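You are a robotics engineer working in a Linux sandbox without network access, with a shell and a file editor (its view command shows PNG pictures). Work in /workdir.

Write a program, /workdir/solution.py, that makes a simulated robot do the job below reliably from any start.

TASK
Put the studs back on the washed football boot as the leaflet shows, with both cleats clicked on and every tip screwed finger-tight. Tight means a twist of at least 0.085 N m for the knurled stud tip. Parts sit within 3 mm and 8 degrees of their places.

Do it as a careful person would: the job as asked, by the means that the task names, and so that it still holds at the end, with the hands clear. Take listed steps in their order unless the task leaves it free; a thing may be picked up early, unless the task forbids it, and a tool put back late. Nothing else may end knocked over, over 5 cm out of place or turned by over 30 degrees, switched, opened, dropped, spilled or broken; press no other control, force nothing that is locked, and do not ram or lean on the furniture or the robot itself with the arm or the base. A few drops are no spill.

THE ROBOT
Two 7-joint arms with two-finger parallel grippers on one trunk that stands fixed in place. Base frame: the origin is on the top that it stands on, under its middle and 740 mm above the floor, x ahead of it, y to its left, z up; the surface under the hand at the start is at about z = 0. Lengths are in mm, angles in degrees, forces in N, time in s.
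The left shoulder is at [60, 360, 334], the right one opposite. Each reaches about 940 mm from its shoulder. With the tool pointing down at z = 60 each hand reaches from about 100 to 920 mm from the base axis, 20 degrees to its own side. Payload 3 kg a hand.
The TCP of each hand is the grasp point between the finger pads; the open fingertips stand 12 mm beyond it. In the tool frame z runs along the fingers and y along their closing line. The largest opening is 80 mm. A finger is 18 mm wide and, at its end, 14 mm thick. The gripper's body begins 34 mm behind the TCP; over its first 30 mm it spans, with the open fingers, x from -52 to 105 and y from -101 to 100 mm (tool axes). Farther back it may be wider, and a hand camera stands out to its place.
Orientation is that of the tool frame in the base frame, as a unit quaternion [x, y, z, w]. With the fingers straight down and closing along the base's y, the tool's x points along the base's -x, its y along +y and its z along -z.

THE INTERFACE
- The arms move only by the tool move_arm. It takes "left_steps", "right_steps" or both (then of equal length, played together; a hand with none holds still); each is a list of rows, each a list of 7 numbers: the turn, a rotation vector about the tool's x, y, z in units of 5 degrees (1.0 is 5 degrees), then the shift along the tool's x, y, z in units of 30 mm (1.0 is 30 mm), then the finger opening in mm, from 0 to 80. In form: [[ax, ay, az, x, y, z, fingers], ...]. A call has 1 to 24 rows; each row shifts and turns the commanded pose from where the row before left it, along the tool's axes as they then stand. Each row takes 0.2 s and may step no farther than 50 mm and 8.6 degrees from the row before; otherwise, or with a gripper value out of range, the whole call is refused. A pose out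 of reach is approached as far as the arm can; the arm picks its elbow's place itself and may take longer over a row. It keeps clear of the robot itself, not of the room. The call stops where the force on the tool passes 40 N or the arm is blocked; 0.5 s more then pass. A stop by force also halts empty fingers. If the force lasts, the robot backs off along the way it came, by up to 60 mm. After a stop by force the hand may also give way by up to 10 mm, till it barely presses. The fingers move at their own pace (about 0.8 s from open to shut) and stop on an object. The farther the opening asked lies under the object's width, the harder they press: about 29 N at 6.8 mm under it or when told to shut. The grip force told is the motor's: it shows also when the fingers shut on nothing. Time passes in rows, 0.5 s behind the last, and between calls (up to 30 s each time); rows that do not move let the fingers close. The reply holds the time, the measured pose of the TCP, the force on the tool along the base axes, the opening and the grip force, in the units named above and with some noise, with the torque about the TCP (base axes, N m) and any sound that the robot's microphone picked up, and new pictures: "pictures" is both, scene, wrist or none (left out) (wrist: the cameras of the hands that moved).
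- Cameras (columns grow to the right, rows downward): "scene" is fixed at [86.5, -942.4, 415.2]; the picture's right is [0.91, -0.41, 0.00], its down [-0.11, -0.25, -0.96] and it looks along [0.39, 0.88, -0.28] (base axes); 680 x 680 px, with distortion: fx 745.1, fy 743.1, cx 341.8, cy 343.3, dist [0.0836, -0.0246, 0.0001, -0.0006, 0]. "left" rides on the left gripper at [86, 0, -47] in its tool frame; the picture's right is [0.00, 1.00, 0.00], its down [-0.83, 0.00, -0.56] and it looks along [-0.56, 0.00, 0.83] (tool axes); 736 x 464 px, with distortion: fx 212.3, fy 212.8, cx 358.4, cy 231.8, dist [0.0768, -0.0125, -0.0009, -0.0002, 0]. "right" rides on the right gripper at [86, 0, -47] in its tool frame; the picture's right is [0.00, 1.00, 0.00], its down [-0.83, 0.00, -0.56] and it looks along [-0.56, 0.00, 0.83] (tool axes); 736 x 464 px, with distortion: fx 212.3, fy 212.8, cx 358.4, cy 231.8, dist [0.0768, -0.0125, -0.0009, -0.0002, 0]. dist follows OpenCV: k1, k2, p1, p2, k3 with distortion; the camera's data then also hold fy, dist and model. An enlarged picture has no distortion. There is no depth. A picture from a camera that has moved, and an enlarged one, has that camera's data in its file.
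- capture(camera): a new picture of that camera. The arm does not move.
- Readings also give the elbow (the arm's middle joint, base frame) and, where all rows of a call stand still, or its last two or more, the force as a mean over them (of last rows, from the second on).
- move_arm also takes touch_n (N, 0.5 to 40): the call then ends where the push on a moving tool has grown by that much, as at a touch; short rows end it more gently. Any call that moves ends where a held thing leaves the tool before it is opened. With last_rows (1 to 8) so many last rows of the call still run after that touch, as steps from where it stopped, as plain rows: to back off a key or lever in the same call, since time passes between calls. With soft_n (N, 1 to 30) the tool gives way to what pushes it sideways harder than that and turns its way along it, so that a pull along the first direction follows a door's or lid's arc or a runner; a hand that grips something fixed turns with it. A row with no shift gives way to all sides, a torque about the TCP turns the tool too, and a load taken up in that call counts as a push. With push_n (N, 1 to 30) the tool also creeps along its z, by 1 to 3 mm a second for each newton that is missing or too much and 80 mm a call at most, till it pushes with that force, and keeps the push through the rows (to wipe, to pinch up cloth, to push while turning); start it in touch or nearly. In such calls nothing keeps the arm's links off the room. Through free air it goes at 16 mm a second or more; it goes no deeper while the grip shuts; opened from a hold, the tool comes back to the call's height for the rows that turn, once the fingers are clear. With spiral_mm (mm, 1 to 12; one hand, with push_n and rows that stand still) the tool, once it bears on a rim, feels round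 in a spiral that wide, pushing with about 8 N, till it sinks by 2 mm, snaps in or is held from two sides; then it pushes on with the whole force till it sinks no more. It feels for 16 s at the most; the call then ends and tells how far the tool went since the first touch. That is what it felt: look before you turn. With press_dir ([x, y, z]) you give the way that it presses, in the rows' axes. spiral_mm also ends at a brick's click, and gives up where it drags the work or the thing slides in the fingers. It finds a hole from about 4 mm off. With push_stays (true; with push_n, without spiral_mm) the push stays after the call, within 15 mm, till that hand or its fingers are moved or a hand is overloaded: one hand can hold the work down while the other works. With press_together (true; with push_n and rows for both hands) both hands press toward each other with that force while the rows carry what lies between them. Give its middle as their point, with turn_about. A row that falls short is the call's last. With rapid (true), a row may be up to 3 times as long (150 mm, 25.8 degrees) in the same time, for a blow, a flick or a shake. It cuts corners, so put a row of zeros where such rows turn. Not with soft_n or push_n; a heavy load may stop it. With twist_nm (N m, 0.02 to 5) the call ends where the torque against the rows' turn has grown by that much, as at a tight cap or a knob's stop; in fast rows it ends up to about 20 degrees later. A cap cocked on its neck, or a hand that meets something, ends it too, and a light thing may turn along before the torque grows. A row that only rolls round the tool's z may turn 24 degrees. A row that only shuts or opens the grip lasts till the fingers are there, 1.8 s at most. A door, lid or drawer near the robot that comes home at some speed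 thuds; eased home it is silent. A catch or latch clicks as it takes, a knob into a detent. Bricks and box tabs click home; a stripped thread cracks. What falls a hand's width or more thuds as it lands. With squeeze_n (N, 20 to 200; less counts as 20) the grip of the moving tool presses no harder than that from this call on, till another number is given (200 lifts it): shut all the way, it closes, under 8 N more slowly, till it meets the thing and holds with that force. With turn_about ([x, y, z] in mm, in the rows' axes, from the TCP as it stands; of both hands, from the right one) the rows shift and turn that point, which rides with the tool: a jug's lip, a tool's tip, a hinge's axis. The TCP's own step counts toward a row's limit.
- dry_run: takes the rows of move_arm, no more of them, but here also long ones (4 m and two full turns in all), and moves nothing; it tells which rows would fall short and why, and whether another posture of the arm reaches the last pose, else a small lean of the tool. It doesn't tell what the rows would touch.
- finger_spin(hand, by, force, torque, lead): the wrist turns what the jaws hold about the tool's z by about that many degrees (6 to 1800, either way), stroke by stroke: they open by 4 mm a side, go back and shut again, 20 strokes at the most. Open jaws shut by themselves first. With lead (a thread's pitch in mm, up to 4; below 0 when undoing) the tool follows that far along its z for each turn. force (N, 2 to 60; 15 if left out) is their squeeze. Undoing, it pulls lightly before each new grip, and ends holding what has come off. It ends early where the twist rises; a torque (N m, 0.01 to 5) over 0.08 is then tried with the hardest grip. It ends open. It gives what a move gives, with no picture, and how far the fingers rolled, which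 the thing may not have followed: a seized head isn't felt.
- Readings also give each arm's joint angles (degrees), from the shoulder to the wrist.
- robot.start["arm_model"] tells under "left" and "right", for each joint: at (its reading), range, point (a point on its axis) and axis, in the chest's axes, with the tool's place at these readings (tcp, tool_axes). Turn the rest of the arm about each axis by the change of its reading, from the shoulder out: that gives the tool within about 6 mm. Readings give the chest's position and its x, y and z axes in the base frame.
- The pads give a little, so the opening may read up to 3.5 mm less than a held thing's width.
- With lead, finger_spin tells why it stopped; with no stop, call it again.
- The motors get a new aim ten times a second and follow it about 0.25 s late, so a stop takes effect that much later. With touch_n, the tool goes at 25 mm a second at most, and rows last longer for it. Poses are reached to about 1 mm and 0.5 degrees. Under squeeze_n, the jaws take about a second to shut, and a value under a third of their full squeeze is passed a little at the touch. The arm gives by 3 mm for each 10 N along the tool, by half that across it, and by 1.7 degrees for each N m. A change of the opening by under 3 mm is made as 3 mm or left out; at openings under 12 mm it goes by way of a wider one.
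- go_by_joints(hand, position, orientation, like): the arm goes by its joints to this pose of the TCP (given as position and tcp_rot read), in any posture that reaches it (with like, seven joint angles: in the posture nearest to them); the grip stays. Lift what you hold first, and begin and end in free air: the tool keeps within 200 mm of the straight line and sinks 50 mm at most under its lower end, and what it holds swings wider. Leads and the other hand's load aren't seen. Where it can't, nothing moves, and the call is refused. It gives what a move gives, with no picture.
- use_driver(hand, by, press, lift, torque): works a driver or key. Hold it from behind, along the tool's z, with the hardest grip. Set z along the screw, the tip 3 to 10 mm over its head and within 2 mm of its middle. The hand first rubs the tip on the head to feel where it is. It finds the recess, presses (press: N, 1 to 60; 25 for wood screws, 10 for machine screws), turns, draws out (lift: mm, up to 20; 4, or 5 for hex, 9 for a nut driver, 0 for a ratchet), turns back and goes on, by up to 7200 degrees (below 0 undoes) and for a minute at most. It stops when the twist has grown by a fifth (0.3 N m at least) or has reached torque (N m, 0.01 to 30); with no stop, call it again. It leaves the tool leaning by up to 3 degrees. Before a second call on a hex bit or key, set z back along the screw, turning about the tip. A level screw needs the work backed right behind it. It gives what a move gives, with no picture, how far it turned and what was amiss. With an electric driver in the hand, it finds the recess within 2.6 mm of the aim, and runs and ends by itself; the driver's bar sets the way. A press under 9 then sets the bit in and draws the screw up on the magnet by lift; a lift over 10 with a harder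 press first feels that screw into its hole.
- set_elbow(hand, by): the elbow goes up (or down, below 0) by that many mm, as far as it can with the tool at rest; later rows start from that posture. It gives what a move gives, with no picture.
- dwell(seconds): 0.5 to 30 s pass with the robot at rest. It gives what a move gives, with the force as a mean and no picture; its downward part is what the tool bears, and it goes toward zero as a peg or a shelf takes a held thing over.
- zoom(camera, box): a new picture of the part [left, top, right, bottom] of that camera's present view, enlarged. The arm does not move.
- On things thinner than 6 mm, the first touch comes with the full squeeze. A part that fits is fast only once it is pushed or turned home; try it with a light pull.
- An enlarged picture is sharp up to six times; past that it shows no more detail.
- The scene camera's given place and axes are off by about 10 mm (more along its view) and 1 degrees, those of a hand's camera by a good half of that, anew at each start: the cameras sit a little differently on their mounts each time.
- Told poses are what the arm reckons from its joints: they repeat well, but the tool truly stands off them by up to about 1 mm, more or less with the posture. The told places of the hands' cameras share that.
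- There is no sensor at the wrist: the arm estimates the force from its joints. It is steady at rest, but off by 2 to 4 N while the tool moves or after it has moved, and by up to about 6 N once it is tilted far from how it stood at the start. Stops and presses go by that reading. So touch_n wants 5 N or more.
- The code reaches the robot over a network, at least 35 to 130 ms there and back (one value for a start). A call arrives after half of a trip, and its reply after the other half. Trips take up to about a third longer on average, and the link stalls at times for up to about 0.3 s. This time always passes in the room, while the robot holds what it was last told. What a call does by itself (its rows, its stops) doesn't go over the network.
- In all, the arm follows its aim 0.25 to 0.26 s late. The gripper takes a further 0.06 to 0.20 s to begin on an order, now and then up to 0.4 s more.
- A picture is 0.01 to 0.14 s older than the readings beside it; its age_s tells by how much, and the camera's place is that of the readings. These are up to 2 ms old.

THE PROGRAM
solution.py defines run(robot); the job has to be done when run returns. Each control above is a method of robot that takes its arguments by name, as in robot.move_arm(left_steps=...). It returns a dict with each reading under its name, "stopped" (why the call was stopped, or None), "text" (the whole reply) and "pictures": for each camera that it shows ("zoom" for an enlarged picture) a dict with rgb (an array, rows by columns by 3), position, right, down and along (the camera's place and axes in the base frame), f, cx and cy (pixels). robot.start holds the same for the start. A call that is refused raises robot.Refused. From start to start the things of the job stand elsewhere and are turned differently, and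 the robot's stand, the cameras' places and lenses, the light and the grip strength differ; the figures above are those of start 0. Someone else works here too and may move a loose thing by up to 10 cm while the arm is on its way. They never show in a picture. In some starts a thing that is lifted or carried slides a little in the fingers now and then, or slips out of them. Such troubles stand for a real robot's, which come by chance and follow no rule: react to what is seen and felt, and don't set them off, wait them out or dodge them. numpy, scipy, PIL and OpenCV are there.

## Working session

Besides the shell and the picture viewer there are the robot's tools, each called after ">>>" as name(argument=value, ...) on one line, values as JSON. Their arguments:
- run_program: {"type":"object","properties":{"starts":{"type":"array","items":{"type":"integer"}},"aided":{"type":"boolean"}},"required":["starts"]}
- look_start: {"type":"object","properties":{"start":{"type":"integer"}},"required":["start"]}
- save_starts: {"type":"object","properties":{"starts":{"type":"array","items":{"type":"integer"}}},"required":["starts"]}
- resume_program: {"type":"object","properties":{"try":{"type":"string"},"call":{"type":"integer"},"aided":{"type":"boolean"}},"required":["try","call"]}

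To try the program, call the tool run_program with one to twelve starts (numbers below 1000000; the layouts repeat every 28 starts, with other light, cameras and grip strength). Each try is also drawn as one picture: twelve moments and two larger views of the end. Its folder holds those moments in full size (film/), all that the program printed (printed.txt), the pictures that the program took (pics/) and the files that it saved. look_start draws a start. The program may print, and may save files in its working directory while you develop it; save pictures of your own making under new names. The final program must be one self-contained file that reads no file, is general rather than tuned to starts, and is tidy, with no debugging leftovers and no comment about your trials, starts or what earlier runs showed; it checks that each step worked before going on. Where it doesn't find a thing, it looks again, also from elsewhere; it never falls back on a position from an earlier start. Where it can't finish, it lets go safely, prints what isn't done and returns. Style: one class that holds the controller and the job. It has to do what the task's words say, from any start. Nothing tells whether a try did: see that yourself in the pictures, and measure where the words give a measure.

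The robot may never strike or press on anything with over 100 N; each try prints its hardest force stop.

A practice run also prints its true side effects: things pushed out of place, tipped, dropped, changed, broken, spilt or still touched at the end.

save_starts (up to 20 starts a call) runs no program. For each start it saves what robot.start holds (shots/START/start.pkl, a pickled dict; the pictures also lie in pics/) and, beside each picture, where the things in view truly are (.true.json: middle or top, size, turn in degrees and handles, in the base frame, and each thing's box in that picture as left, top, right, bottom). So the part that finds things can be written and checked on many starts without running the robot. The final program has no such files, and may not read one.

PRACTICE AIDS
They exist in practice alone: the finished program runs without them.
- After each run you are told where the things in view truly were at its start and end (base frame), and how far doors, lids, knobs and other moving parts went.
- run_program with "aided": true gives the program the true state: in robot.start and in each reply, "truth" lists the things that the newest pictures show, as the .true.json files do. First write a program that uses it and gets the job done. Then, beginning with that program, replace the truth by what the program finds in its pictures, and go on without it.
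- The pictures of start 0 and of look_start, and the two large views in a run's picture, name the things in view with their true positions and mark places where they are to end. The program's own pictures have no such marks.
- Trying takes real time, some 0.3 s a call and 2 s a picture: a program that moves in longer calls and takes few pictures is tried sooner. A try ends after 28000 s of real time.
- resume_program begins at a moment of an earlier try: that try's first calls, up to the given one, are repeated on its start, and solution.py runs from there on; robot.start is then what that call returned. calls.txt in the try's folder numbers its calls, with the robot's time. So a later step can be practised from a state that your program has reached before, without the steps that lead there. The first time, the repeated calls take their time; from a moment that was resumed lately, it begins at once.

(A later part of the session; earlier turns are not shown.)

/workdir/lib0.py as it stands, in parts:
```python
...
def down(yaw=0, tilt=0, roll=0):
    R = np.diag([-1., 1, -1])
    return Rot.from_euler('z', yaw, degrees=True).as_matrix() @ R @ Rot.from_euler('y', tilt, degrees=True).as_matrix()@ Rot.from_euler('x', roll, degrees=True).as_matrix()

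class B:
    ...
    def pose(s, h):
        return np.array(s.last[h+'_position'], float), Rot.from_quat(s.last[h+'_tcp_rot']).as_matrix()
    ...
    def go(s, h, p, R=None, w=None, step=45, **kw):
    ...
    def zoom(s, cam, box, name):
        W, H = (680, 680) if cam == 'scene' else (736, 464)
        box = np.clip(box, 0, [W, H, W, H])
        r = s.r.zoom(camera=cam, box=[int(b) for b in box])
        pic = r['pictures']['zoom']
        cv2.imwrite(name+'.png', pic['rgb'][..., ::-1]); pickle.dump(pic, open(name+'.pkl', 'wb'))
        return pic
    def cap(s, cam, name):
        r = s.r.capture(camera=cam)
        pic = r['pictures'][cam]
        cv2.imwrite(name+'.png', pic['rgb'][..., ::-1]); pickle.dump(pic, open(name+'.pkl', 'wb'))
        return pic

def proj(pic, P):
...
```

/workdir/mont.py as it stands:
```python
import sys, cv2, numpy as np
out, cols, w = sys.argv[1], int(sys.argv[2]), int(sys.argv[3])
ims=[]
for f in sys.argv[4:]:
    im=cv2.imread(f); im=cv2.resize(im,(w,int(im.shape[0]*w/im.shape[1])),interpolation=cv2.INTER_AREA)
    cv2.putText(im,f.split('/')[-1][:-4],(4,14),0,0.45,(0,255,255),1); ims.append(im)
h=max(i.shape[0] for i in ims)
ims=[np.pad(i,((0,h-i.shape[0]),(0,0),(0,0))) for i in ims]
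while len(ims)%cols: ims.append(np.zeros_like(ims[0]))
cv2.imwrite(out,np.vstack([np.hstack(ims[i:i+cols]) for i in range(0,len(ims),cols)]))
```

View /workdir/v/a.png

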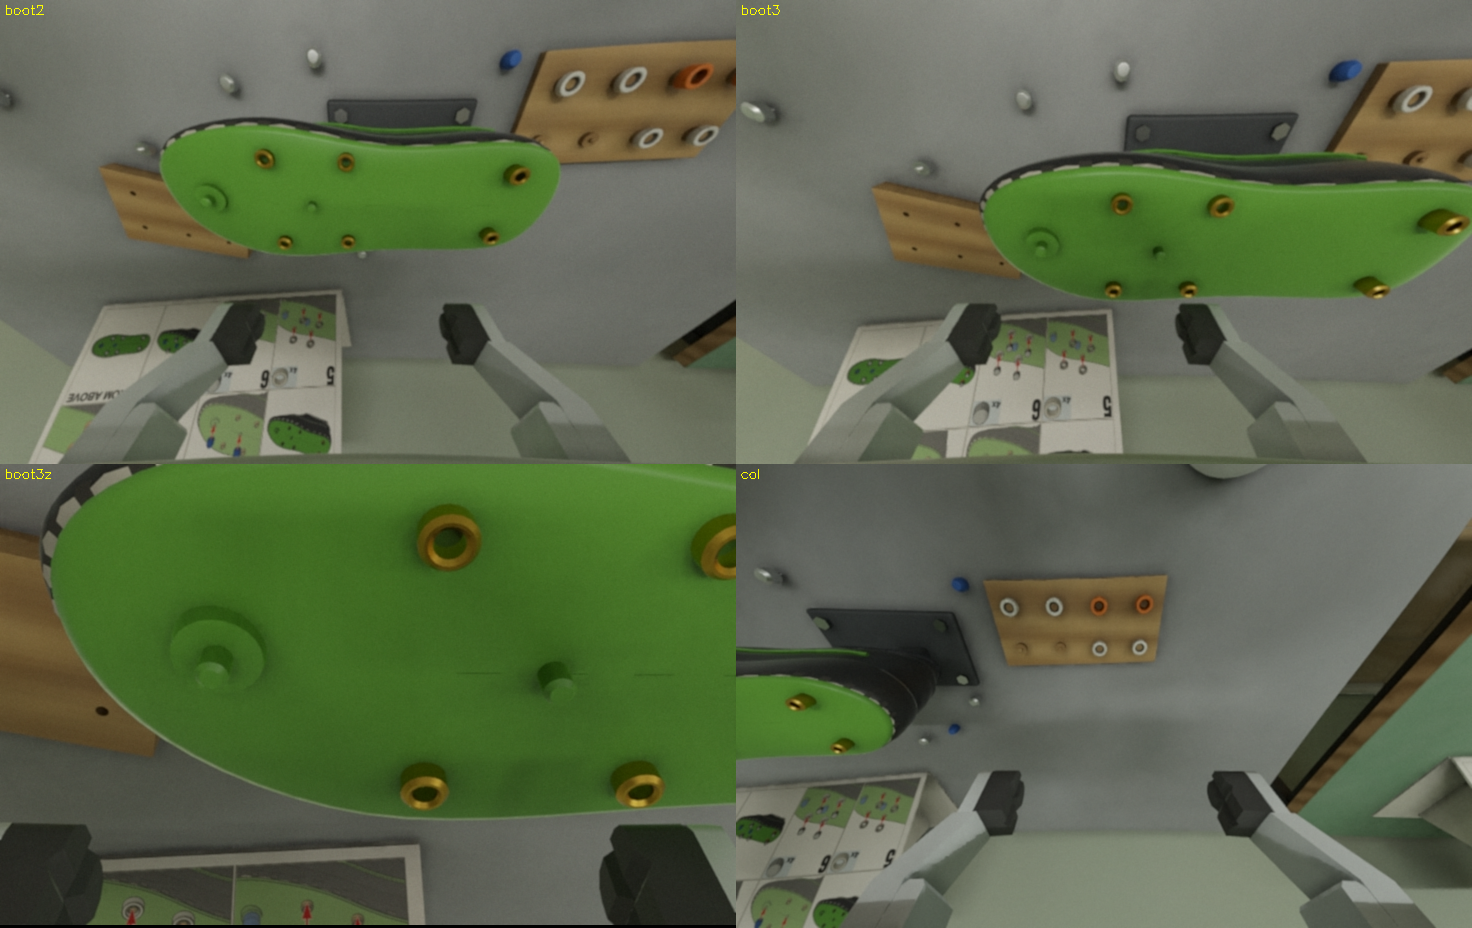

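View /workdir/v/b.png

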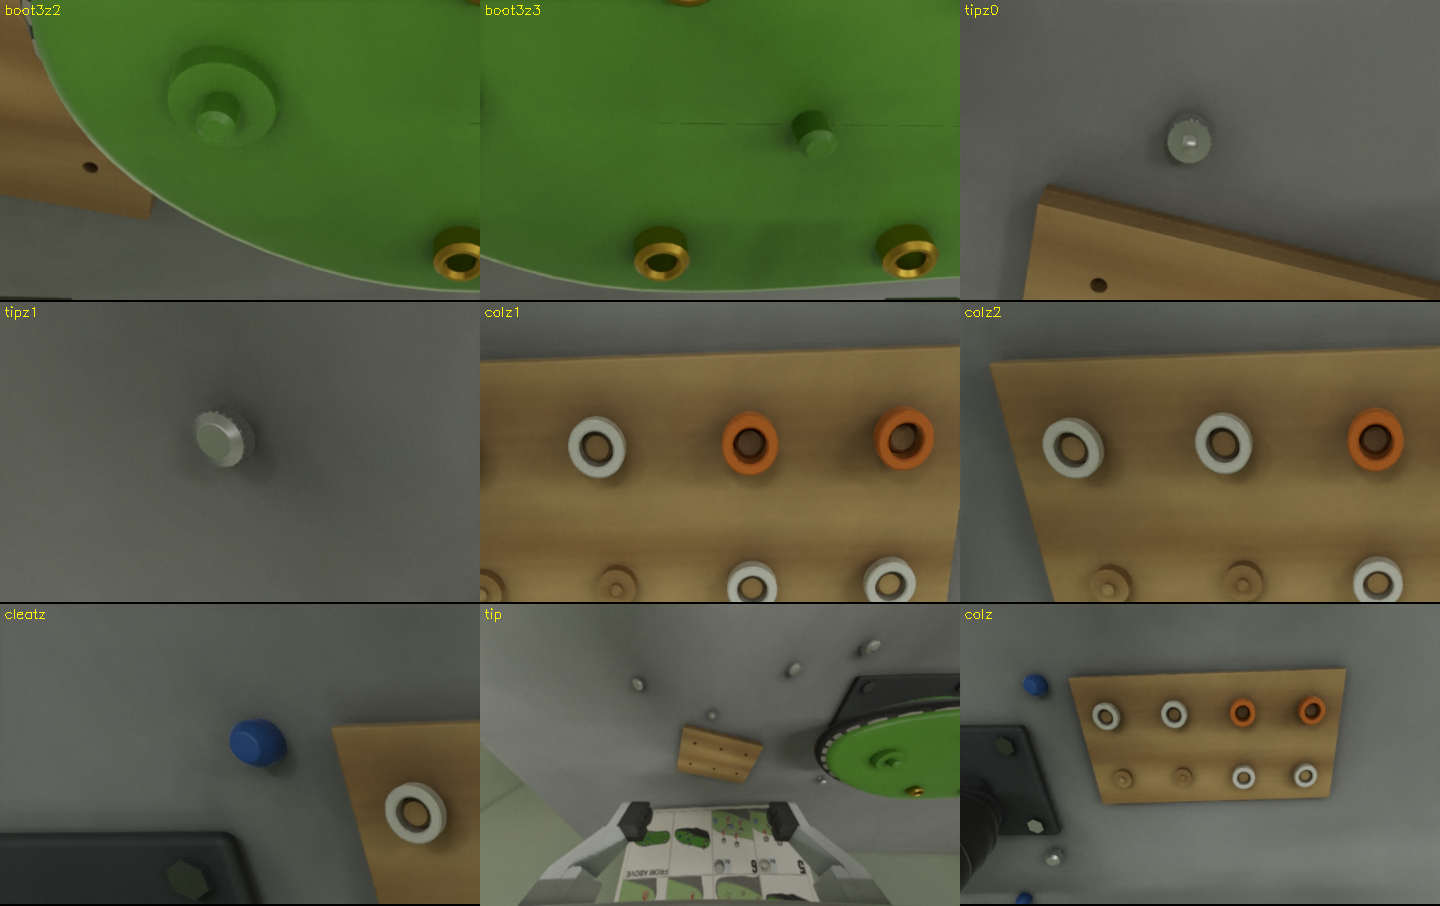

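>>> run_program(starts=[0])

```text
start 0: the program ran to its end; ended at 7 s after 11 calls; force stops 0; side effects: none; picture: runs/006_start0/film.png
truly, at the start (base frame, mm): orange stud collar middle [228.0, 296.0, 21.0], turned -89.0 degrees; orange stud collar middle [229.0, 246.0, 21.0], turned -89.0 degrees; white stud collar middle [230.0, 197.0, 20.0], turned -89.0 degrees; white stud collar middle [231.0, 147.0, 20.0], turned -89.0 degrees; white stud collar middle [278.0, 298.0, 20.0], turned -89.0 degrees; white stud collar middle [279.0, 248.0, 20.0], turned -89.0 degrees; blue cleat middle [423.0, 10.0, 7.0], turned -38.0 degrees; blue cleat middle [212.0, 94.0, 7.0], turned 157.0 degrees; knurled stud tip middle [442.0, -40.0, 8.0], turned 111.0 degrees; knurled stud tip middle [209.0, -88.0, 8.0], turned 74.0 degrees; knurled stud tip middle [293.0, -284.0, 8.0], turned -156.0 degrees; knurled stud tip middle [364.0, 63.0, 8.0], turned -22.0 degrees; knurled stud tip middle [230.0, -172.0, 8.0], turned 124.0 degrees; knurled stud tip middle [250.0, -392.0, 8.0], turned 78.0 degrees; boot leaflet middle [644.0, -278.0, 133.0], turned -85.0 degrees
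truly, at the end (base frame, mm): orange stud collar middle [228.0, 296.0, 21.0], turned -89.0 degrees; orange stud collar middle [229.0, 246.0, 21.0], turned -89.0 degrees; white stud collar middle [230.0, 197.0, 20.0], turned -89.0 degrees; white stud collar middle [231.0, 147.0, 20.0], turned -89.0 degrees; white stud collar middle [278.0, 298.0, 20.0], turned -89.0 degrees; white stud collar middle [279.0, 248.0, 20.0], turned -89.0 degrees; blue cleat middle [423.0, 10.0, 7.0], turned -38.0 degrees; blue cleat middle [212.0, 94.0, 7.0], turned 157.0 degrees; knurled stud tip middle [442.0, -40.0, 8.0], turned 111.0 degrees; knurled stud tip middle [209.0, -88.0, 8.0], turned 74.0 degrees; knurled stud tip middle [293.0, -284.0, 8.0], turned -156.0 degrees; knurled stud tip middle [364.0, 63.0, 8.0], turned -22.0 degrees; knurled stud tip middle [230.0, -172.0, 8.0], turned 124.0 degrees; knurled stud tip middle [250.0, -392.0, 8.0], turned 78.0 degrees; drilled block middle [379.0, -274.0, 9.0], turned -105.0 degrees; football boot middle [290.0, -50.0, 96.0], turned -90.0 degrees
the robot's body; short by 14.0 mm and 0.0 degrees; another posture of the arm reaches the last pose)", 'right hand would fall short': "row 3, 4, 5, 6, 7 (row 3: the arm would meet the robot's body; short by 14.0 mm and 0.0 degrees; another posture of the arm reaches the last pose)", 'pictures': {}}
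go right [ 300 -284   50] got [ 300.4 -284.6  191. ] ang 0.16 None F [-0.3, -0.3, -0.2] w 80.0 t 6.2
clock: 6.2
left_position: [450.3, 449.9, 400.1]
left_tcp_rot: [0.0, 1.0, 0.0, 0.001]
left_ft_force: [0.6, 0.7, 1.1]
left_moment: [-0.04, 0.04, -0.02]
left_width: 80.0
left_grasp_force: 0.0
left_joint angles: [-4.2, -28.8, -7.5, 137.0, -3.8, 71.5, -9.6]
left_elbow: [-20.9, 365.0, 649.8]
right_position: [300.4, -284.6, 191.0]
right_tcp_rot: [0.001, 1.0, -0.001, 0.0]
right_ft_force: [-0.3, -0.3, -0.2]
right_moment: [0.06, 0.08, 0.09]
right_width: 80.0
right_grasp_force: 0.0
right_joint angles: [-36.7, -87.1, 71.1, 173.8, 70.8, 89.0, -30.7]
right_elbow: [-145.0, -109.9, 377.0]
right hand out of reach, approached as far as the arm can: row 3 (row 3: the arm would meet the robot's body; short by 16.0 mm and 0.0 degrees)
right joints allow a turn about the tool's z of: [0.0, -170.0]
chest position: [0.3, 0.1, 333.9]
chest axes: [[1.0, 0.0, 0.0], [0.0, 1.0, 0.0], [0.0, 0.0, 1.0]]
330 -284 right hand would fall short: row 1 (row 1: the arm would meet the robot's body; short by 182.0 mm and 0.0 degrees; another posture of the arm reaches the last pose)
360 -284 right hand would fall short: row 1 (row 1: the arm would meet the robot's body; short by 107.0 mm and 0.0 degrees; another posture of the arm reaches the last pose)
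400 -284 right hand would fall short: row 1 (row 1: the arm would meet the robot's body; short by 145.0 mm and 0.0 degrees; another posture of the arm reaches the last pose)
250 -100 right hand would fall short: row 1 (row 1: the arm would meet the robot's body; short by 262.0 mm and 0.0 degrees; another posture of the arm reaches the last pose)
200 -50 right hand would fall short: row 1 (row 1: the arm would meet the robot's body; short by 311.0 mm and 0.0 degrees; another posture of the arm reaches the last pose)
150 0 right hand would fall short: row 1 (row 1: the arm would meet the robot's body; short by 369.0 mm and 0.0 degrees; another posture of the arm reaches the last pose)
230 200 right hand would fall short: row 1 (row 1: the arm would meet the robot's body; short by 308.0 mm and 0.0 degrees; another posture of the arm reaches the last pose)
```

```bash
cd /workdir
cat lib0.py > solution.py; cat >> solution.py <<'EOF'

def run(robot):
    b = B(robot)
    sc = robot.start['pictures']['scene']
    b.go('left', [450, 450, 400], down(0))
    P = np.array([430, -200, 300.])
    d = P - sc['position']; a = np.degrees(np.arctan2(d[1], d[0]))
    b.go('right', [430, -200, 380], down(0))
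    for i, (yaw, w) in enumerate([(a-90, 14), (a, 80), (a, 14), (a+90, 80)]):
        b.go('right', P, down(yaw), w=w)
        b.go('right', P, down(yaw), w=w)
        u = proj(sc, P)
        b.zoom('scene', [u[0]-140, u[1]-250, u[0]+140, u[1]+30], 'g%d' % i)
        b.zoom('scene', [u[0]-57, u[1]-90, u[0]+57, u[1]+24], 'gz%d' % i)
        pickle.dump(b.last, open('g%d_state.pkl' % i, 'wb'))
    b.go('right', [430, -300, 380], down(0))
    k = 0
    for p, R in [([520, 250, 300], down(0)), ([400, 250, 300], down(-90)), ([290, 130, 200], down(-90, 0)), ([400, 200, 100], down(-110, 20)), ([400, 200, 300], down(-110, 0)),
                 ([400, -20, 250], down(-170)), ([420, -20, 110], down(-180, 15)), ([420, -20, 250], down(-180, 0)), ([300, -50, 300], down(-90, 0)), ([200, -50, 250], down(0, 0)), ([190, -50, 110], down(0, 15)), ([190, -50, 250], down(0, 0))]:
        b.go('left', p, R)
        print(b.last['left_joint angles'], [l for l in b.last['text'].split('\n') if 'reach' in l])
        b.cap('left', 'b%02d' % k); k += 1
    b.zoom('scene', [110, 310, 280, 480], 'bs')
EOF
python3 - <<'EOF'
import sys; sys.path.insert(0,'/workdir')
from lib0 import *
print(down(0,20).round(2))
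EOF
```

```text
[[-0.94  0.   -0.34]
 [ 0.    1.    0.  ]
 [ 0.34  0.   -0.94]]
```

```bash
cd /workdir; sed -i 's/down(-110, 20)/down(-110, -25)/; s/down(-170)/down(-150)/; s/down(-180, 15)/down(-150, -25)/; s/down(-180, 0)/down(-150, 0)/; s/down(0, 15)/down(0, -20)/; s/\[200, -50, 250\]/[180, -50, 250]/; s/\[190, -50, 110\]/[180, -50, 110]/; s/\[190, -50, 250\]/[180, -50, 250]/' solution.py; sed -i "s/b.go('right', \[430, -300, 380\], down(0))/b.go('right', [400, -500, 420], down(0))/" solution.py
```

```text
(no output)
```

>>> run_program(starts=[0])

```text
start 0: the program ran to its end; ended at 50 s after 44 calls; force stops 0; side effects: none; picture: runs/007_start0/film.png
truly, at the start (base frame, mm): orange stud collar middle [228.0, 296.0, 21.0], turned -89.0 degrees; orange stud collar middle [229.0, 246.0, 21.0], turned -89.0 degrees; white stud collar middle [230.0, 197.0, 20.0], turned -89.0 degrees; white stud collar middle [231.0, 147.0, 20.0], turned -89.0 degrees; white stud collar middle [278.0, 298.0, 20.0], turned -89.0 degrees; white stud collar middle [279.0, 248.0, 20.0], turned -89.0 degrees; blue cleat middle [423.0, 10.0, 7.0], turned -38.0 degrees; blue cleat middle [212.0, 94.0, 7.0], turned 157.0 degrees; knurled stud tip middle [442.0, -40.0, 8.0], turned 111.0 degrees; knurled stud tip middle [209.0, -88.0, 8.0], turned 74.0 degrees; knurled stud tip middle [293.0, -284.0, 8.0], turned -156.0 degrees; knurled stud tip middle [364.0, 63.0, 8.0], turned -22.0 degrees; knurled stud tip middle [230.0, -172.0, 8.0], turned 124.0 degrees; knurled stud tip middle [250.0, -392.0, 8.0], turned 78.0 degrees; boot leaflet middle [644.0, -278.0, 133.0], turned -85.0 degrees
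truly, at the end (base frame, mm): orange stud collar middle [228.0, 296.0, 21.0], turned -89.0 degrees; orange stud collar middle [229.0, 246.0, 21.0], turned -89.0 degrees; white stud collar middle [230.0, 197.0, 20.0], turned -89.0 degrees; white stud collar middle [231.0, 147.0, 20.0], turned -89.0 degrees; white stud collar middle [278.0, 298.0, 20.0], turned -89.0 degrees; white stud collar middle [279.0, 248.0, 20.0], turned -89.0 degrees; blue cleat middle [423.0, 10.0, 7.0], turned -38.0 degrees; blue cleat middle [212.0, 94.0, 7.0], turned 157.0 degrees; knurled stud tip middle [442.0, -40.0, 8.0], turned 111.0 degrees; knurled stud tip middle [209.0, -88.0, 8.0], turned 74.0 degrees; knurled stud tip middle [293.0, -284.0, 8.0], turned -156.0 degrees; knurled stud tip middle [364.0, 63.0, 8.0], turned -22.0 degrees; knurled stud tip middle [230.0, -172.0, 8.0], turned 124.0 degrees; knurled stud tip middle [250.0, -392.0, 8.0], turned 78.0 degrees; football boot middle [290.0, -50.0, 96.0], turned -90.0 degrees; peg board middle [254.0, 222.0, 10.0], turned -89.0 degrees
 430. -200.  300.] got [ 430.5 -200.   299.6] ang 0.34 None F [-0.2, -0.8, 0.3] w 14.4 t 5.4
go right [ 430. -200.  300.] got [ 430.4 -199.7  300. ] ang 0.51 None F [-0.3, -0.3, 1.9] w 79.6 t 8.6
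go right [ 430. -200.  300.] got [ 430.5 -199.9  300. ] ang 0.21 None F [-0.1, -0.5, 1.3] w 79.6 t 9.4
go right [ 430. -200.  300.] got [ 429.3 -200.4  299.6] ang 0.31 None F [1.0, -0.9, 1.2] w 14.4 t 11.2
go right [ 430. -200.  300.] got [ 430.6 -199.9  300.7] ang 0.37 None F [0.4, -0.2, 1.2] w 14.4 t 12.0
go right [ 430. -200.  300.] got [ 429.8 -199.6  299.2] ang 0.57 None F [0.8, 0.2, 0.2] w 80.0 t 15.2
go right [ 430. -200.  300.] got [ 429.4 -200.3  300.3] ang 0.35 None F [0.6, 1.0, -0.3] w 80.0 t 15.9
go right [ 400 -500  420] got [ 402.1 -499.9  420.7] ang 0.34 None F [0.2, 0.6, 0.7] w 80.0 t 20.8
go left [520 250 300] got [519.4 250.4 300.7] ang 0.11 None F [0.9, 1.0, -0.8] w 80.0 t 23.3
[5.3, -10.9, 7.9, 135.7, 1.8, 55.0, 12.0] []
go left [400 250 300] got [400.  250.  300.1] ang 0.57 None F [0.9, -0.1, 1.3] w 80.0 t 26.4
[20.7, -31.9, -2.8, 154.6, -1.5, 57.7, -70.9] []
go left [290 130 200] got [290.4 129.  199.3] ang 0.27 None F [-0.2, 0.4, 0.6] w 80.0 t 28.8
[34.1, -27.0, 13.1, 167.5, 9.0, 39.1, -51.1] []
go left [400 200 100] got [400.2 199.7  99.6] ang 0.15 None F [0.6, -1.5, -0.3] w 80.0 t 31.2
[44.7, 3.9, -23.4, 155.5, 55.3, 32.9, -138.8] []
go left [400 200 300] got [400.5 200.3 299.2] ang 0.25 None F [0.7, 0.8, -0.2] w 80.0 t 33.7
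[32.0, -28.5, -6.8, 152.2, -3.8, 56.0, -81.9] []
go left [400 -20 250] got [399.1 -18.2 251.2] ang 0.29 None F [0.2, 0.3, -0.9] w 80.0 t 36.3
[46.3, -0.7, 1.8, 132.2, 0.3, 48.8, -102.0] []
go left [420 -20 110] got [419.8 -21.  109.6] ang 0.14 None F [0.7, -0.6, -0.1] w 80.0 t 37.8
[36.7, 21.4, 4.6, 125.3, 30.8, 46.4, -133.1] []
go left [420 -20 250] got [419.5 -20.7 249.1] ang 0.23 None F [0.5, 0.8, 0.3] w 80.0 t 40.0
[44.9, 1.8, 1.8, 129.4, -0.3, 48.8, -103.1] []
go left [300 -50 300] got [300.3 -49.6 300.5] ang 0.2 None F [0.0, 1.3, -0.5] w 80.0 t 42.3
[48.0, -10.5, 11.3, 135.1, 2.3, 55.2, -32.1] []
go left [180 -50 250] got [180.1 -49.6 250.3] ang 0.53 None F [0.4, 0.0, 0.7] w 80.0 t 45.4
[47.0, -15.9, 26.8, 147.5, 10.1, 47.0, 65.8] []
go left [180 -50 110] got [180.  -49.1 109.8] ang 0.58 None F [-0.4, 0.7, 0.1] w 80.0 t 47.7
[-25.9, -21.7, 109.4, 153.6, 0.5, 17.5, 84.5] []
go left [180 -50 250] got [180.4 -49.2 249.8] ang 0.34 None F [-0.5, 0.3, -1.2] w 80.0 t 49.3
[22.4, -22.3, 51.3, 146.8, 23.1, 49.8, 56.4] []
```

```bash
cd /workdir; cat > gridg.py <<'EOF'
import pickle, cv2, numpy as np
from lib0 import *
def rect(name, st, ax, rng, zr, sc):
    pic=pickle.load(open(name,'rb')); s=pickle.load(open(st,'rb'))
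    p=np.array(s['right_position']); R=Rot.from_quat(s['right_tcp_rot']).as_matrix()
    a=np.arange(rng[0],rng[1],1/sc); z=np.arange(zr[0],zr[1],1/sc)
    A,Z=np.meshgrid(a,z)
    P=p+A[...,None]*R[:,ax]+Z[...,None]*R[:,2]
    d=P-pic['position']; w=d@pic['along']
    u=pic['cx']+pic['f']*(d@pic['right'])/w; v=pic['cy']+pic['f']*(d@pic['down'])/w
    im=cv2.remap(pic['rgb'][...,::-1],u.astype('f'),v.astype('f'),cv2.INTER_CUBIC)
    im=np.clip(im*1.6,0,255).astype('uint8')
    for x in range(int(np.ceil(rng[0]/20))*20,rng[1],20):
        c=int((x-rng[0])*sc); im[::3,c]=(0,255,255); cv2.putText(im,str(x),(c-10,12),0,0.35,(0,0,255),1)
    for x in range(int(np.ceil(zr[0]/20))*20,zr[1],20):
        c=int((x-zr[0])*sc); im[c,::3]=(0,255,255); cv2.putText(im,str(x),(0,c),0,0.35,(0,0,255),1)
    return im
D='runs/007_start0/'
ims=[rect(D+'g0.pkl',D+'g0_state.pkl',0,(-130,130),(-260,30),2.5),rect(D+'g1.pkl',D+'g1_state.pkl',1,(-130,130),(-260,30),2.5)]
cv2.imwrite('v/a.png',np.hstack(ims))
ims=[rect(D+'gz0.pkl',D+'g0_state.pkl',0,(-60,60),(-90,30),4.5),rect(D+'gz2.pkl',D+'g2_state.pkl',1,(-60,60),(-90,30),4.5),rect(D+'gz3.pkl',D+'g3_state.pkl',0,(-60,60),(-90,30),4.5)]
cv2.imwrite('v/b.png',np.hstack(ims))
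EOF
python3 gridg.py
```

```text
(no output)
```

View /workdir/v/a.png

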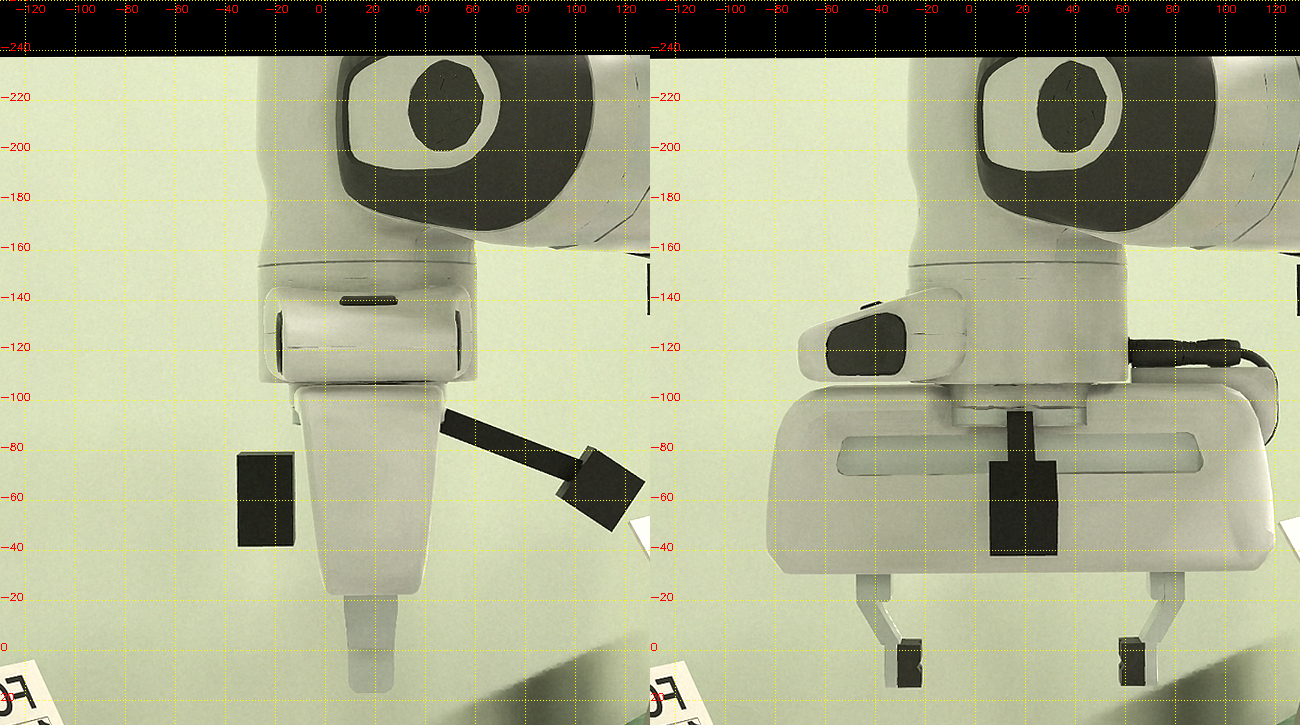

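View /workdir/v/b.png

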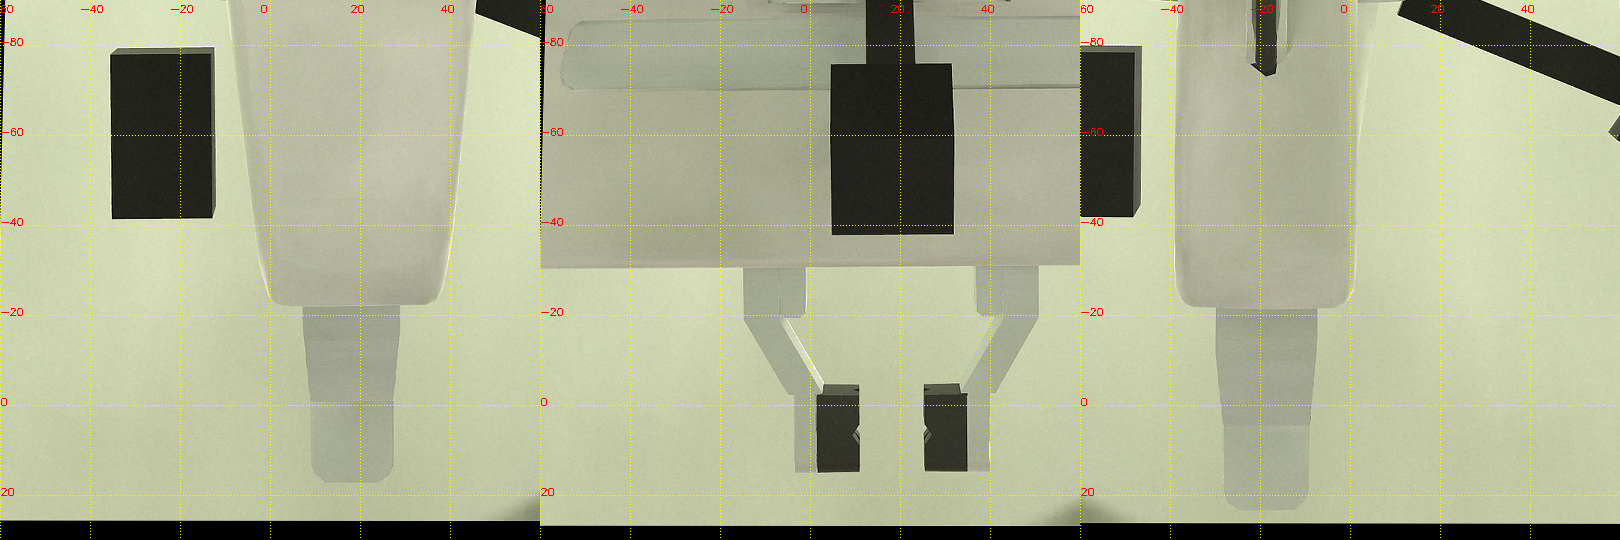

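```bash
cd /workdir
cd runs/007_start0; python3 ../../mont.py ../../v/a.png 2 736 b03.png b06.png b10.png b08.png; python3 ../../mont.py ../../v/b.png 1 500 bs.png
```

```text
(no output)
```

View /workdir/v/a.png

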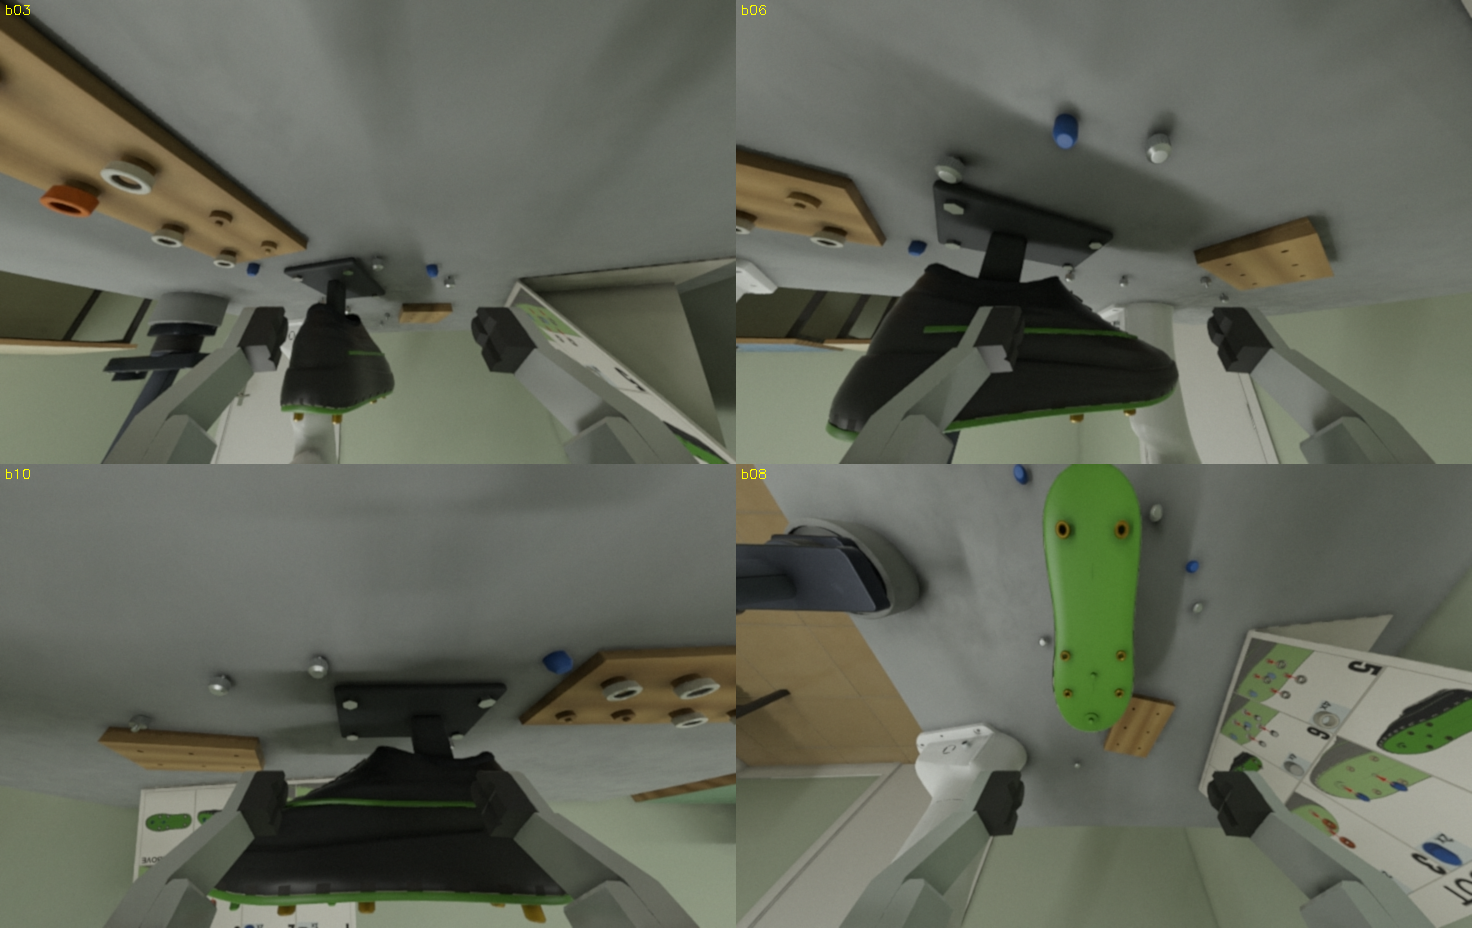

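```bash
cd /workdir; cat >> lib0.py <<'EOF'

def ray(pic, uv):
    x = (uv[0]-pic['cx'])/pic['f']; y = (uv[1]-pic['cy'])/pic.get('fy', pic['f'])
    k = pic.get('dist')
    if k is not None:
        x0, y0 = x, y
        for _ in range(20):
            r2 = x*x+y*y; g = 1+k[0]*r2+k[1]*r2*r2
            x, y = x0/g, y0/g
    d = pic['along']+x*pic['right']+y*pic['down']
    return d/np.linalg.norm(d)
def tri(obs):
    A = np.zeros((3, 3)); b = np.zeros(3)
    for pic, uv in obs:
        d = ray(pic, uv); M = np.eye(3)-np.outer(d, d); A += M; b += M @ pic['position']
    return np.linalg.solve(A, b)
EOF
python3 - <<'EOF'
from lib0 import *
a=pickle.load(open('runs/005_start0/boot2.pkl','rb')); b=pickle.load(open('runs/005_start0/boot3.pkl','rb')); c=pickle.load(open('runs/007_start0/b08.pkl','rb'))
A=[(265,159),(346,162),(519,176),(286,243),(348,242),(491,237),(208,201),(312,208)]
Bb=[(1122,204),(1222,207),(1452,225),(1113,291),(1189,290),(1379,291),(1040,248),(1160,254)]
C=[(1068,693),(1065,657),(1062,529),(1119,692),(1121,656),(1123,529),(1092,719),(1094,675)]
for p,q,r in zip(A,Bb,C):
    print(tri([(a,p),(b,(q[0]-736,q[1])),(c,(r[0]-736,r[1]-464))]).round(1), tri([(a,p),(b,(q[0]-736,q[1]))]).round(1))
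EOF
```

```text
[ 263.9 -104.   134.1] [ 257.9 -102.3  143.9]
[264.1 -56.  137.4] [259.  -57.4 144.7]
[272.1  47.1 139.9] [266.7  38.2 147.9]
[ 327.4 -104.1  133.9] [ 317.  -102.8  143.5]
[325.1 -55.7 135.7] [314.8 -57.9 144.7]
[317.8  47.6 139.5] [307.7  37.3 148.6]
[ 294.1 -150.2  129.9] [ 283.8 -143.2  143.8]
[295.9 -79.5 134.9] [287.3 -80.  144.8]
```

```bash
cd /workdir; cat lib0.py > solution.py; cat >> solution.py <<'EOF'

F = np.array([[260, -103, 145], [260, -57, 145], [268, 40, 150], [320, -103, 145], [320, -57, 145], [312, 40, 150], [290, -145, 145], [290, -80, 145]], float)
def run(robot):
    b = B(robot)
    data = []
    def shoot(h, k):
        pic = b.cap(h, 'c%s%02d' % (h[0], k)); st = dict(b.r.dwell(seconds=0.5)); st.pop('pictures')
        zs = []
        for j, P in enumerate(F):
            u = proj(pic, P)
            if 65 < u[0] < 670 and 40 < u[1] < 420:
                zs.append((j, b.r.zoom(camera=h, box=[int(u[0]-61), int(u[1]-38), int(u[0]+62), int(u[1]+39)])['pictures']['zoom']))
        data.append((h, st, pic, zs))
    for h, other, park, yaws in [('right', 'left', [450, 500, 400], [0, 0, 60, 120, 180, -50]), ('left', 'right', [400, -520, 420], [0, -60, -120, -150, 50, 0])]:
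        b.go(other, b.pose(other)[0]*[1, 1, 0]+[0, 0, 400], down(0))
        b.go(other, park, down(0))
        b.go(h, [380, -50, 330], down(0))
        for k, yaw in enumerate(yaws):
            tilt = [0, 25, 10, 0, 15, 10][k]
            R = down(yaw, tilt)
            cam = np.array([290, -55, 145]) - R @ np.array([-0.56, 0, 0.83]) * [140, 150, 170, 160, 140, 150][k]
            p = cam - R @ np.array([86, 0, -47])
            if k: b.go(h, p*[1, 1, 0]+[0, 0, 260], R)
            b.go(h, p, R)
            print(b.last[h+'_joint angles'])
            shoot(h, k)
        b.go(h, [330, -50, 260], down(0))
        for d in [(0, 0, 0), (0, 0, 0), (0.3, 0, 0), (0.3, 0, 0), (0.3, 0, 0), (0, 0.3, 0), (0, 0.3, 0), (0, 0, 0), (0, 0, 1), (0, 0, 1), (0, 0, 5), (0, 0, 5), (0, 0, 0), (0, 0, 0)]:
            r = b.last = robot.move_arm(**{h+'_steps': [[0, 0, 0, d[0]/30, d[1]/30, d[2]/30, 80]]})
            print('S', d, r[h+'_position'], r[h+'_tcp_rot'], r['clock'])
        r = robot.dwell(seconds=2); print('S dwell', r[h+'_position'])
    pickle.dump(data, open('calib.pkl', 'wb'))
EOF
```

```text
(no output)
```

>>> run_program(starts=[0])

```text
start 0: the program ran to its end; ended at 91 s after 166 calls; force stops 6, the hardest at 67 N; side effects: none; picture: runs/008_start0/film.png
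truly, at the start (base frame, mm): orange stud collar middle [228.0, 296.0, 21.0], turned -89.0 degrees; orange stud collar middle [229.0, 246.0, 21.0], turned -89.0 degrees; white stud collar middle [230.0, 197.0, 20.0], turned -89.0 degrees; white stud collar middle [231.0, 147.0, 20.0], turned -89.0 degrees; white stud collar middle [278.0, 298.0, 20.0], turned -89.0 degrees; white stud collar middle [279.0, 248.0, 20.0], turned -89.0 degrees; blue cleat middle [423.0, 10.0, 7.0], turned -38.0 degrees; blue cleat middle [212.0, 94.0, 7.0], turned 157.0 degrees; knurled stud tip middle [442.0, -40.0, 8.0], turned 111.0 degrees; knurled stud tip middle [209.0, -88.0, 8.0], turned 74.0 degrees; knurled stud tip middle [293.0, -284.0, 8.0], turned -156.0 degrees; knurled stud tip middle [364.0, 63.0, 8.0], turned -22.0 degrees; knurled stud tip middle [230.0, -172.0, 8.0], turned 124.0 degrees; knurled stud tip middle [250.0, -392.0, 8.0], turned 78.0 degrees; boot leaflet middle [644.0, -278.0, 133.0], turned -85.0 degrees
truly, at the end (base frame, mm): orange stud collar middle [228.0, 296.0, 21.0], turned -89.0 degrees; orange stud collar middle [229.0, 246.0, 21.0], turned -89.0 degrees; white stud collar middle [230.0, 197.0, 20.0], turned -89.0 degrees; white stud collar middle [231.0, 147.0, 20.0], turned -89.0 degrees; white stud collar middle [278.0, 298.0, 20.0], turned -89.0 degrees; white stud collar middle [279.0, 248.0, 20.0], turned -89.0 degrees; blue cleat middle [423.0, 10.0, 7.0], turned -38.0 degrees; blue cleat middle [212.0, 94.0, 7.0], turned 157.0 degrees; knurled stud tip middle [442.0, -40.0, 8.0], turned 111.0 degrees; knurled stud tip middle [209.0, -88.0, 8.0], turned 74.0 degrees; knurled stud tip middle [293.0, -284.0, 8.0], turned -156.0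 degrees; knurled stud tip middle [364.0, 63.0, 8.0], turned -22.0 degrees; knurled stud tip middle [230.0, -172.0, 8.0], turned 124.0 degrees; knurled stud tip middle [250.0, -392.0, 8.0], turned 78.0 degrees; football boot middle [290.0, -50.0, 96.0], turned -90.0 degrees; drilled block middle [379.0, -274.0, 9.0], turned -105.0 degrees
, 22.4, 15.4] w 76.2 t 66.3
[13.5, -12.5, 31.7, 130.7, 8.2, 61.9, 36.5]
go left [306.2 -35.7 260. ] got [383.5   9.  324.5] ang 52.07 stopped in row 2 (left hand): the force on the tool passed its limit at 50 N (the readings are from after the stop) (hand on the other arm); the commanded pose is now the measured one F [1.2, 2.4, 0.2] w 74.6 t 69.1
go left [306.2 -35.7 209.9] got [371.1   2.9 307.9] ang 36.91 stopped in row 4 (right hand): the force on the tool passed its limit at 50 N (the readings are from after the stop) (hand on the other arm); the commanded pose is now the measured one F [-0.1, 3.9, 2.1] w 78.8 t 70.5
[13.2, -13.4, 32.7, 135.0, 15.7, 57.0, 50.6]
go left [305.4 -55.  260. ] got [365.9  -6.  302.8] ang 13.78 stopped in row 3 (left hand): the force on the tool passed its limit at 67 N (the readings are from after the stop) (hand on the other arm); the commanded pose is now the measured one F [1.5, 3.4, -0.4] w 75.2 t 73.5
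go left [305.4 -55.  221. ] got [365.2  -9.4 295. ] ang 13.14 stopped in row 2 (right hand): the force on the tool passed its limit at 54 N (the readings are from after the stop) (hand on the other arm); the commanded pose is now the measured one F [1.0, 2.8, 0.0] w 79.6 t 74.4
[14.0, -11.2, 33.5, 134.9, 16.2, 55.2, 49.1]
go left [330 -50 260] got [364.9  -9.5 294.1] ang 13.21 stopped in row 1 (right hand): the arm was blocked (hand on the other arm); the commanded pose is now the measured one F [1.4, 1.3, -0.5] w 79.8 t 77.0
S (0, 0, 0) [365.2, -9.5, 294.4] [-0.099, 0.993, -0.035, -0.049] 77.8
S (0, 0, 0) [365.2, -9.4, 294.4] [-0.099, 0.993, -0.035, -0.049] 78.6
S (0.3, 0, 0) [365.2, -9.4, 294.4] [-0.099, 0.993, -0.035, -0.049] 79.3
S (0.3, 0, 0) [365.2, -9.4, 294.4] [-0.099, 0.993, -0.035, -0.049] 80.1
S (0.3, 0, 0) [365.1, -9.6, 295.0] [-0.102, 0.993, -0.037, -0.048] 80.9
S (0, 0.3, 0) [365.0, -9.6, 295.0] [-0.102, 0.993, -0.037, -0.048] 81.7
S (0, 0.3, 0) [364.4, -8.9, 294.9] [-0.1, 0.993, -0.036, -0.049] 82.5
S (0, 0, 0) [364.4, -9.0, 294.9] [-0.1, 0.993, -0.036, -0.049] 83.3
S (0, 0, 1) [364.1, -9.1, 294.0] [-0.098, 0.993, -0.035, -0.049] 84.1
S (0, 0, 1) [364.3, -9.0, 293.2] [-0.099, 0.993, -0.036, -0.049] 84.9
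S (0, 0, 5) [364.6, -9.5, 290.3] [-0.101, 0.993, -0.04, -0.048] 85.7
S (0, 0, 5) [364.9, -9.7, 286.0] [-0.102, 0.993, -0.042, -0.047] 86.4
S (0, 0, 0) [364.8, -9.7, 286.1] [-0.102, 0.993, -0.042, -0.047] 87.2
S (0, 0, 0) [364.8, -9.7, 286.1] [-0.102, 0.993, -0.042, -0.047] 88.0
S dwell [364.8, -9.7, 286.1]
```

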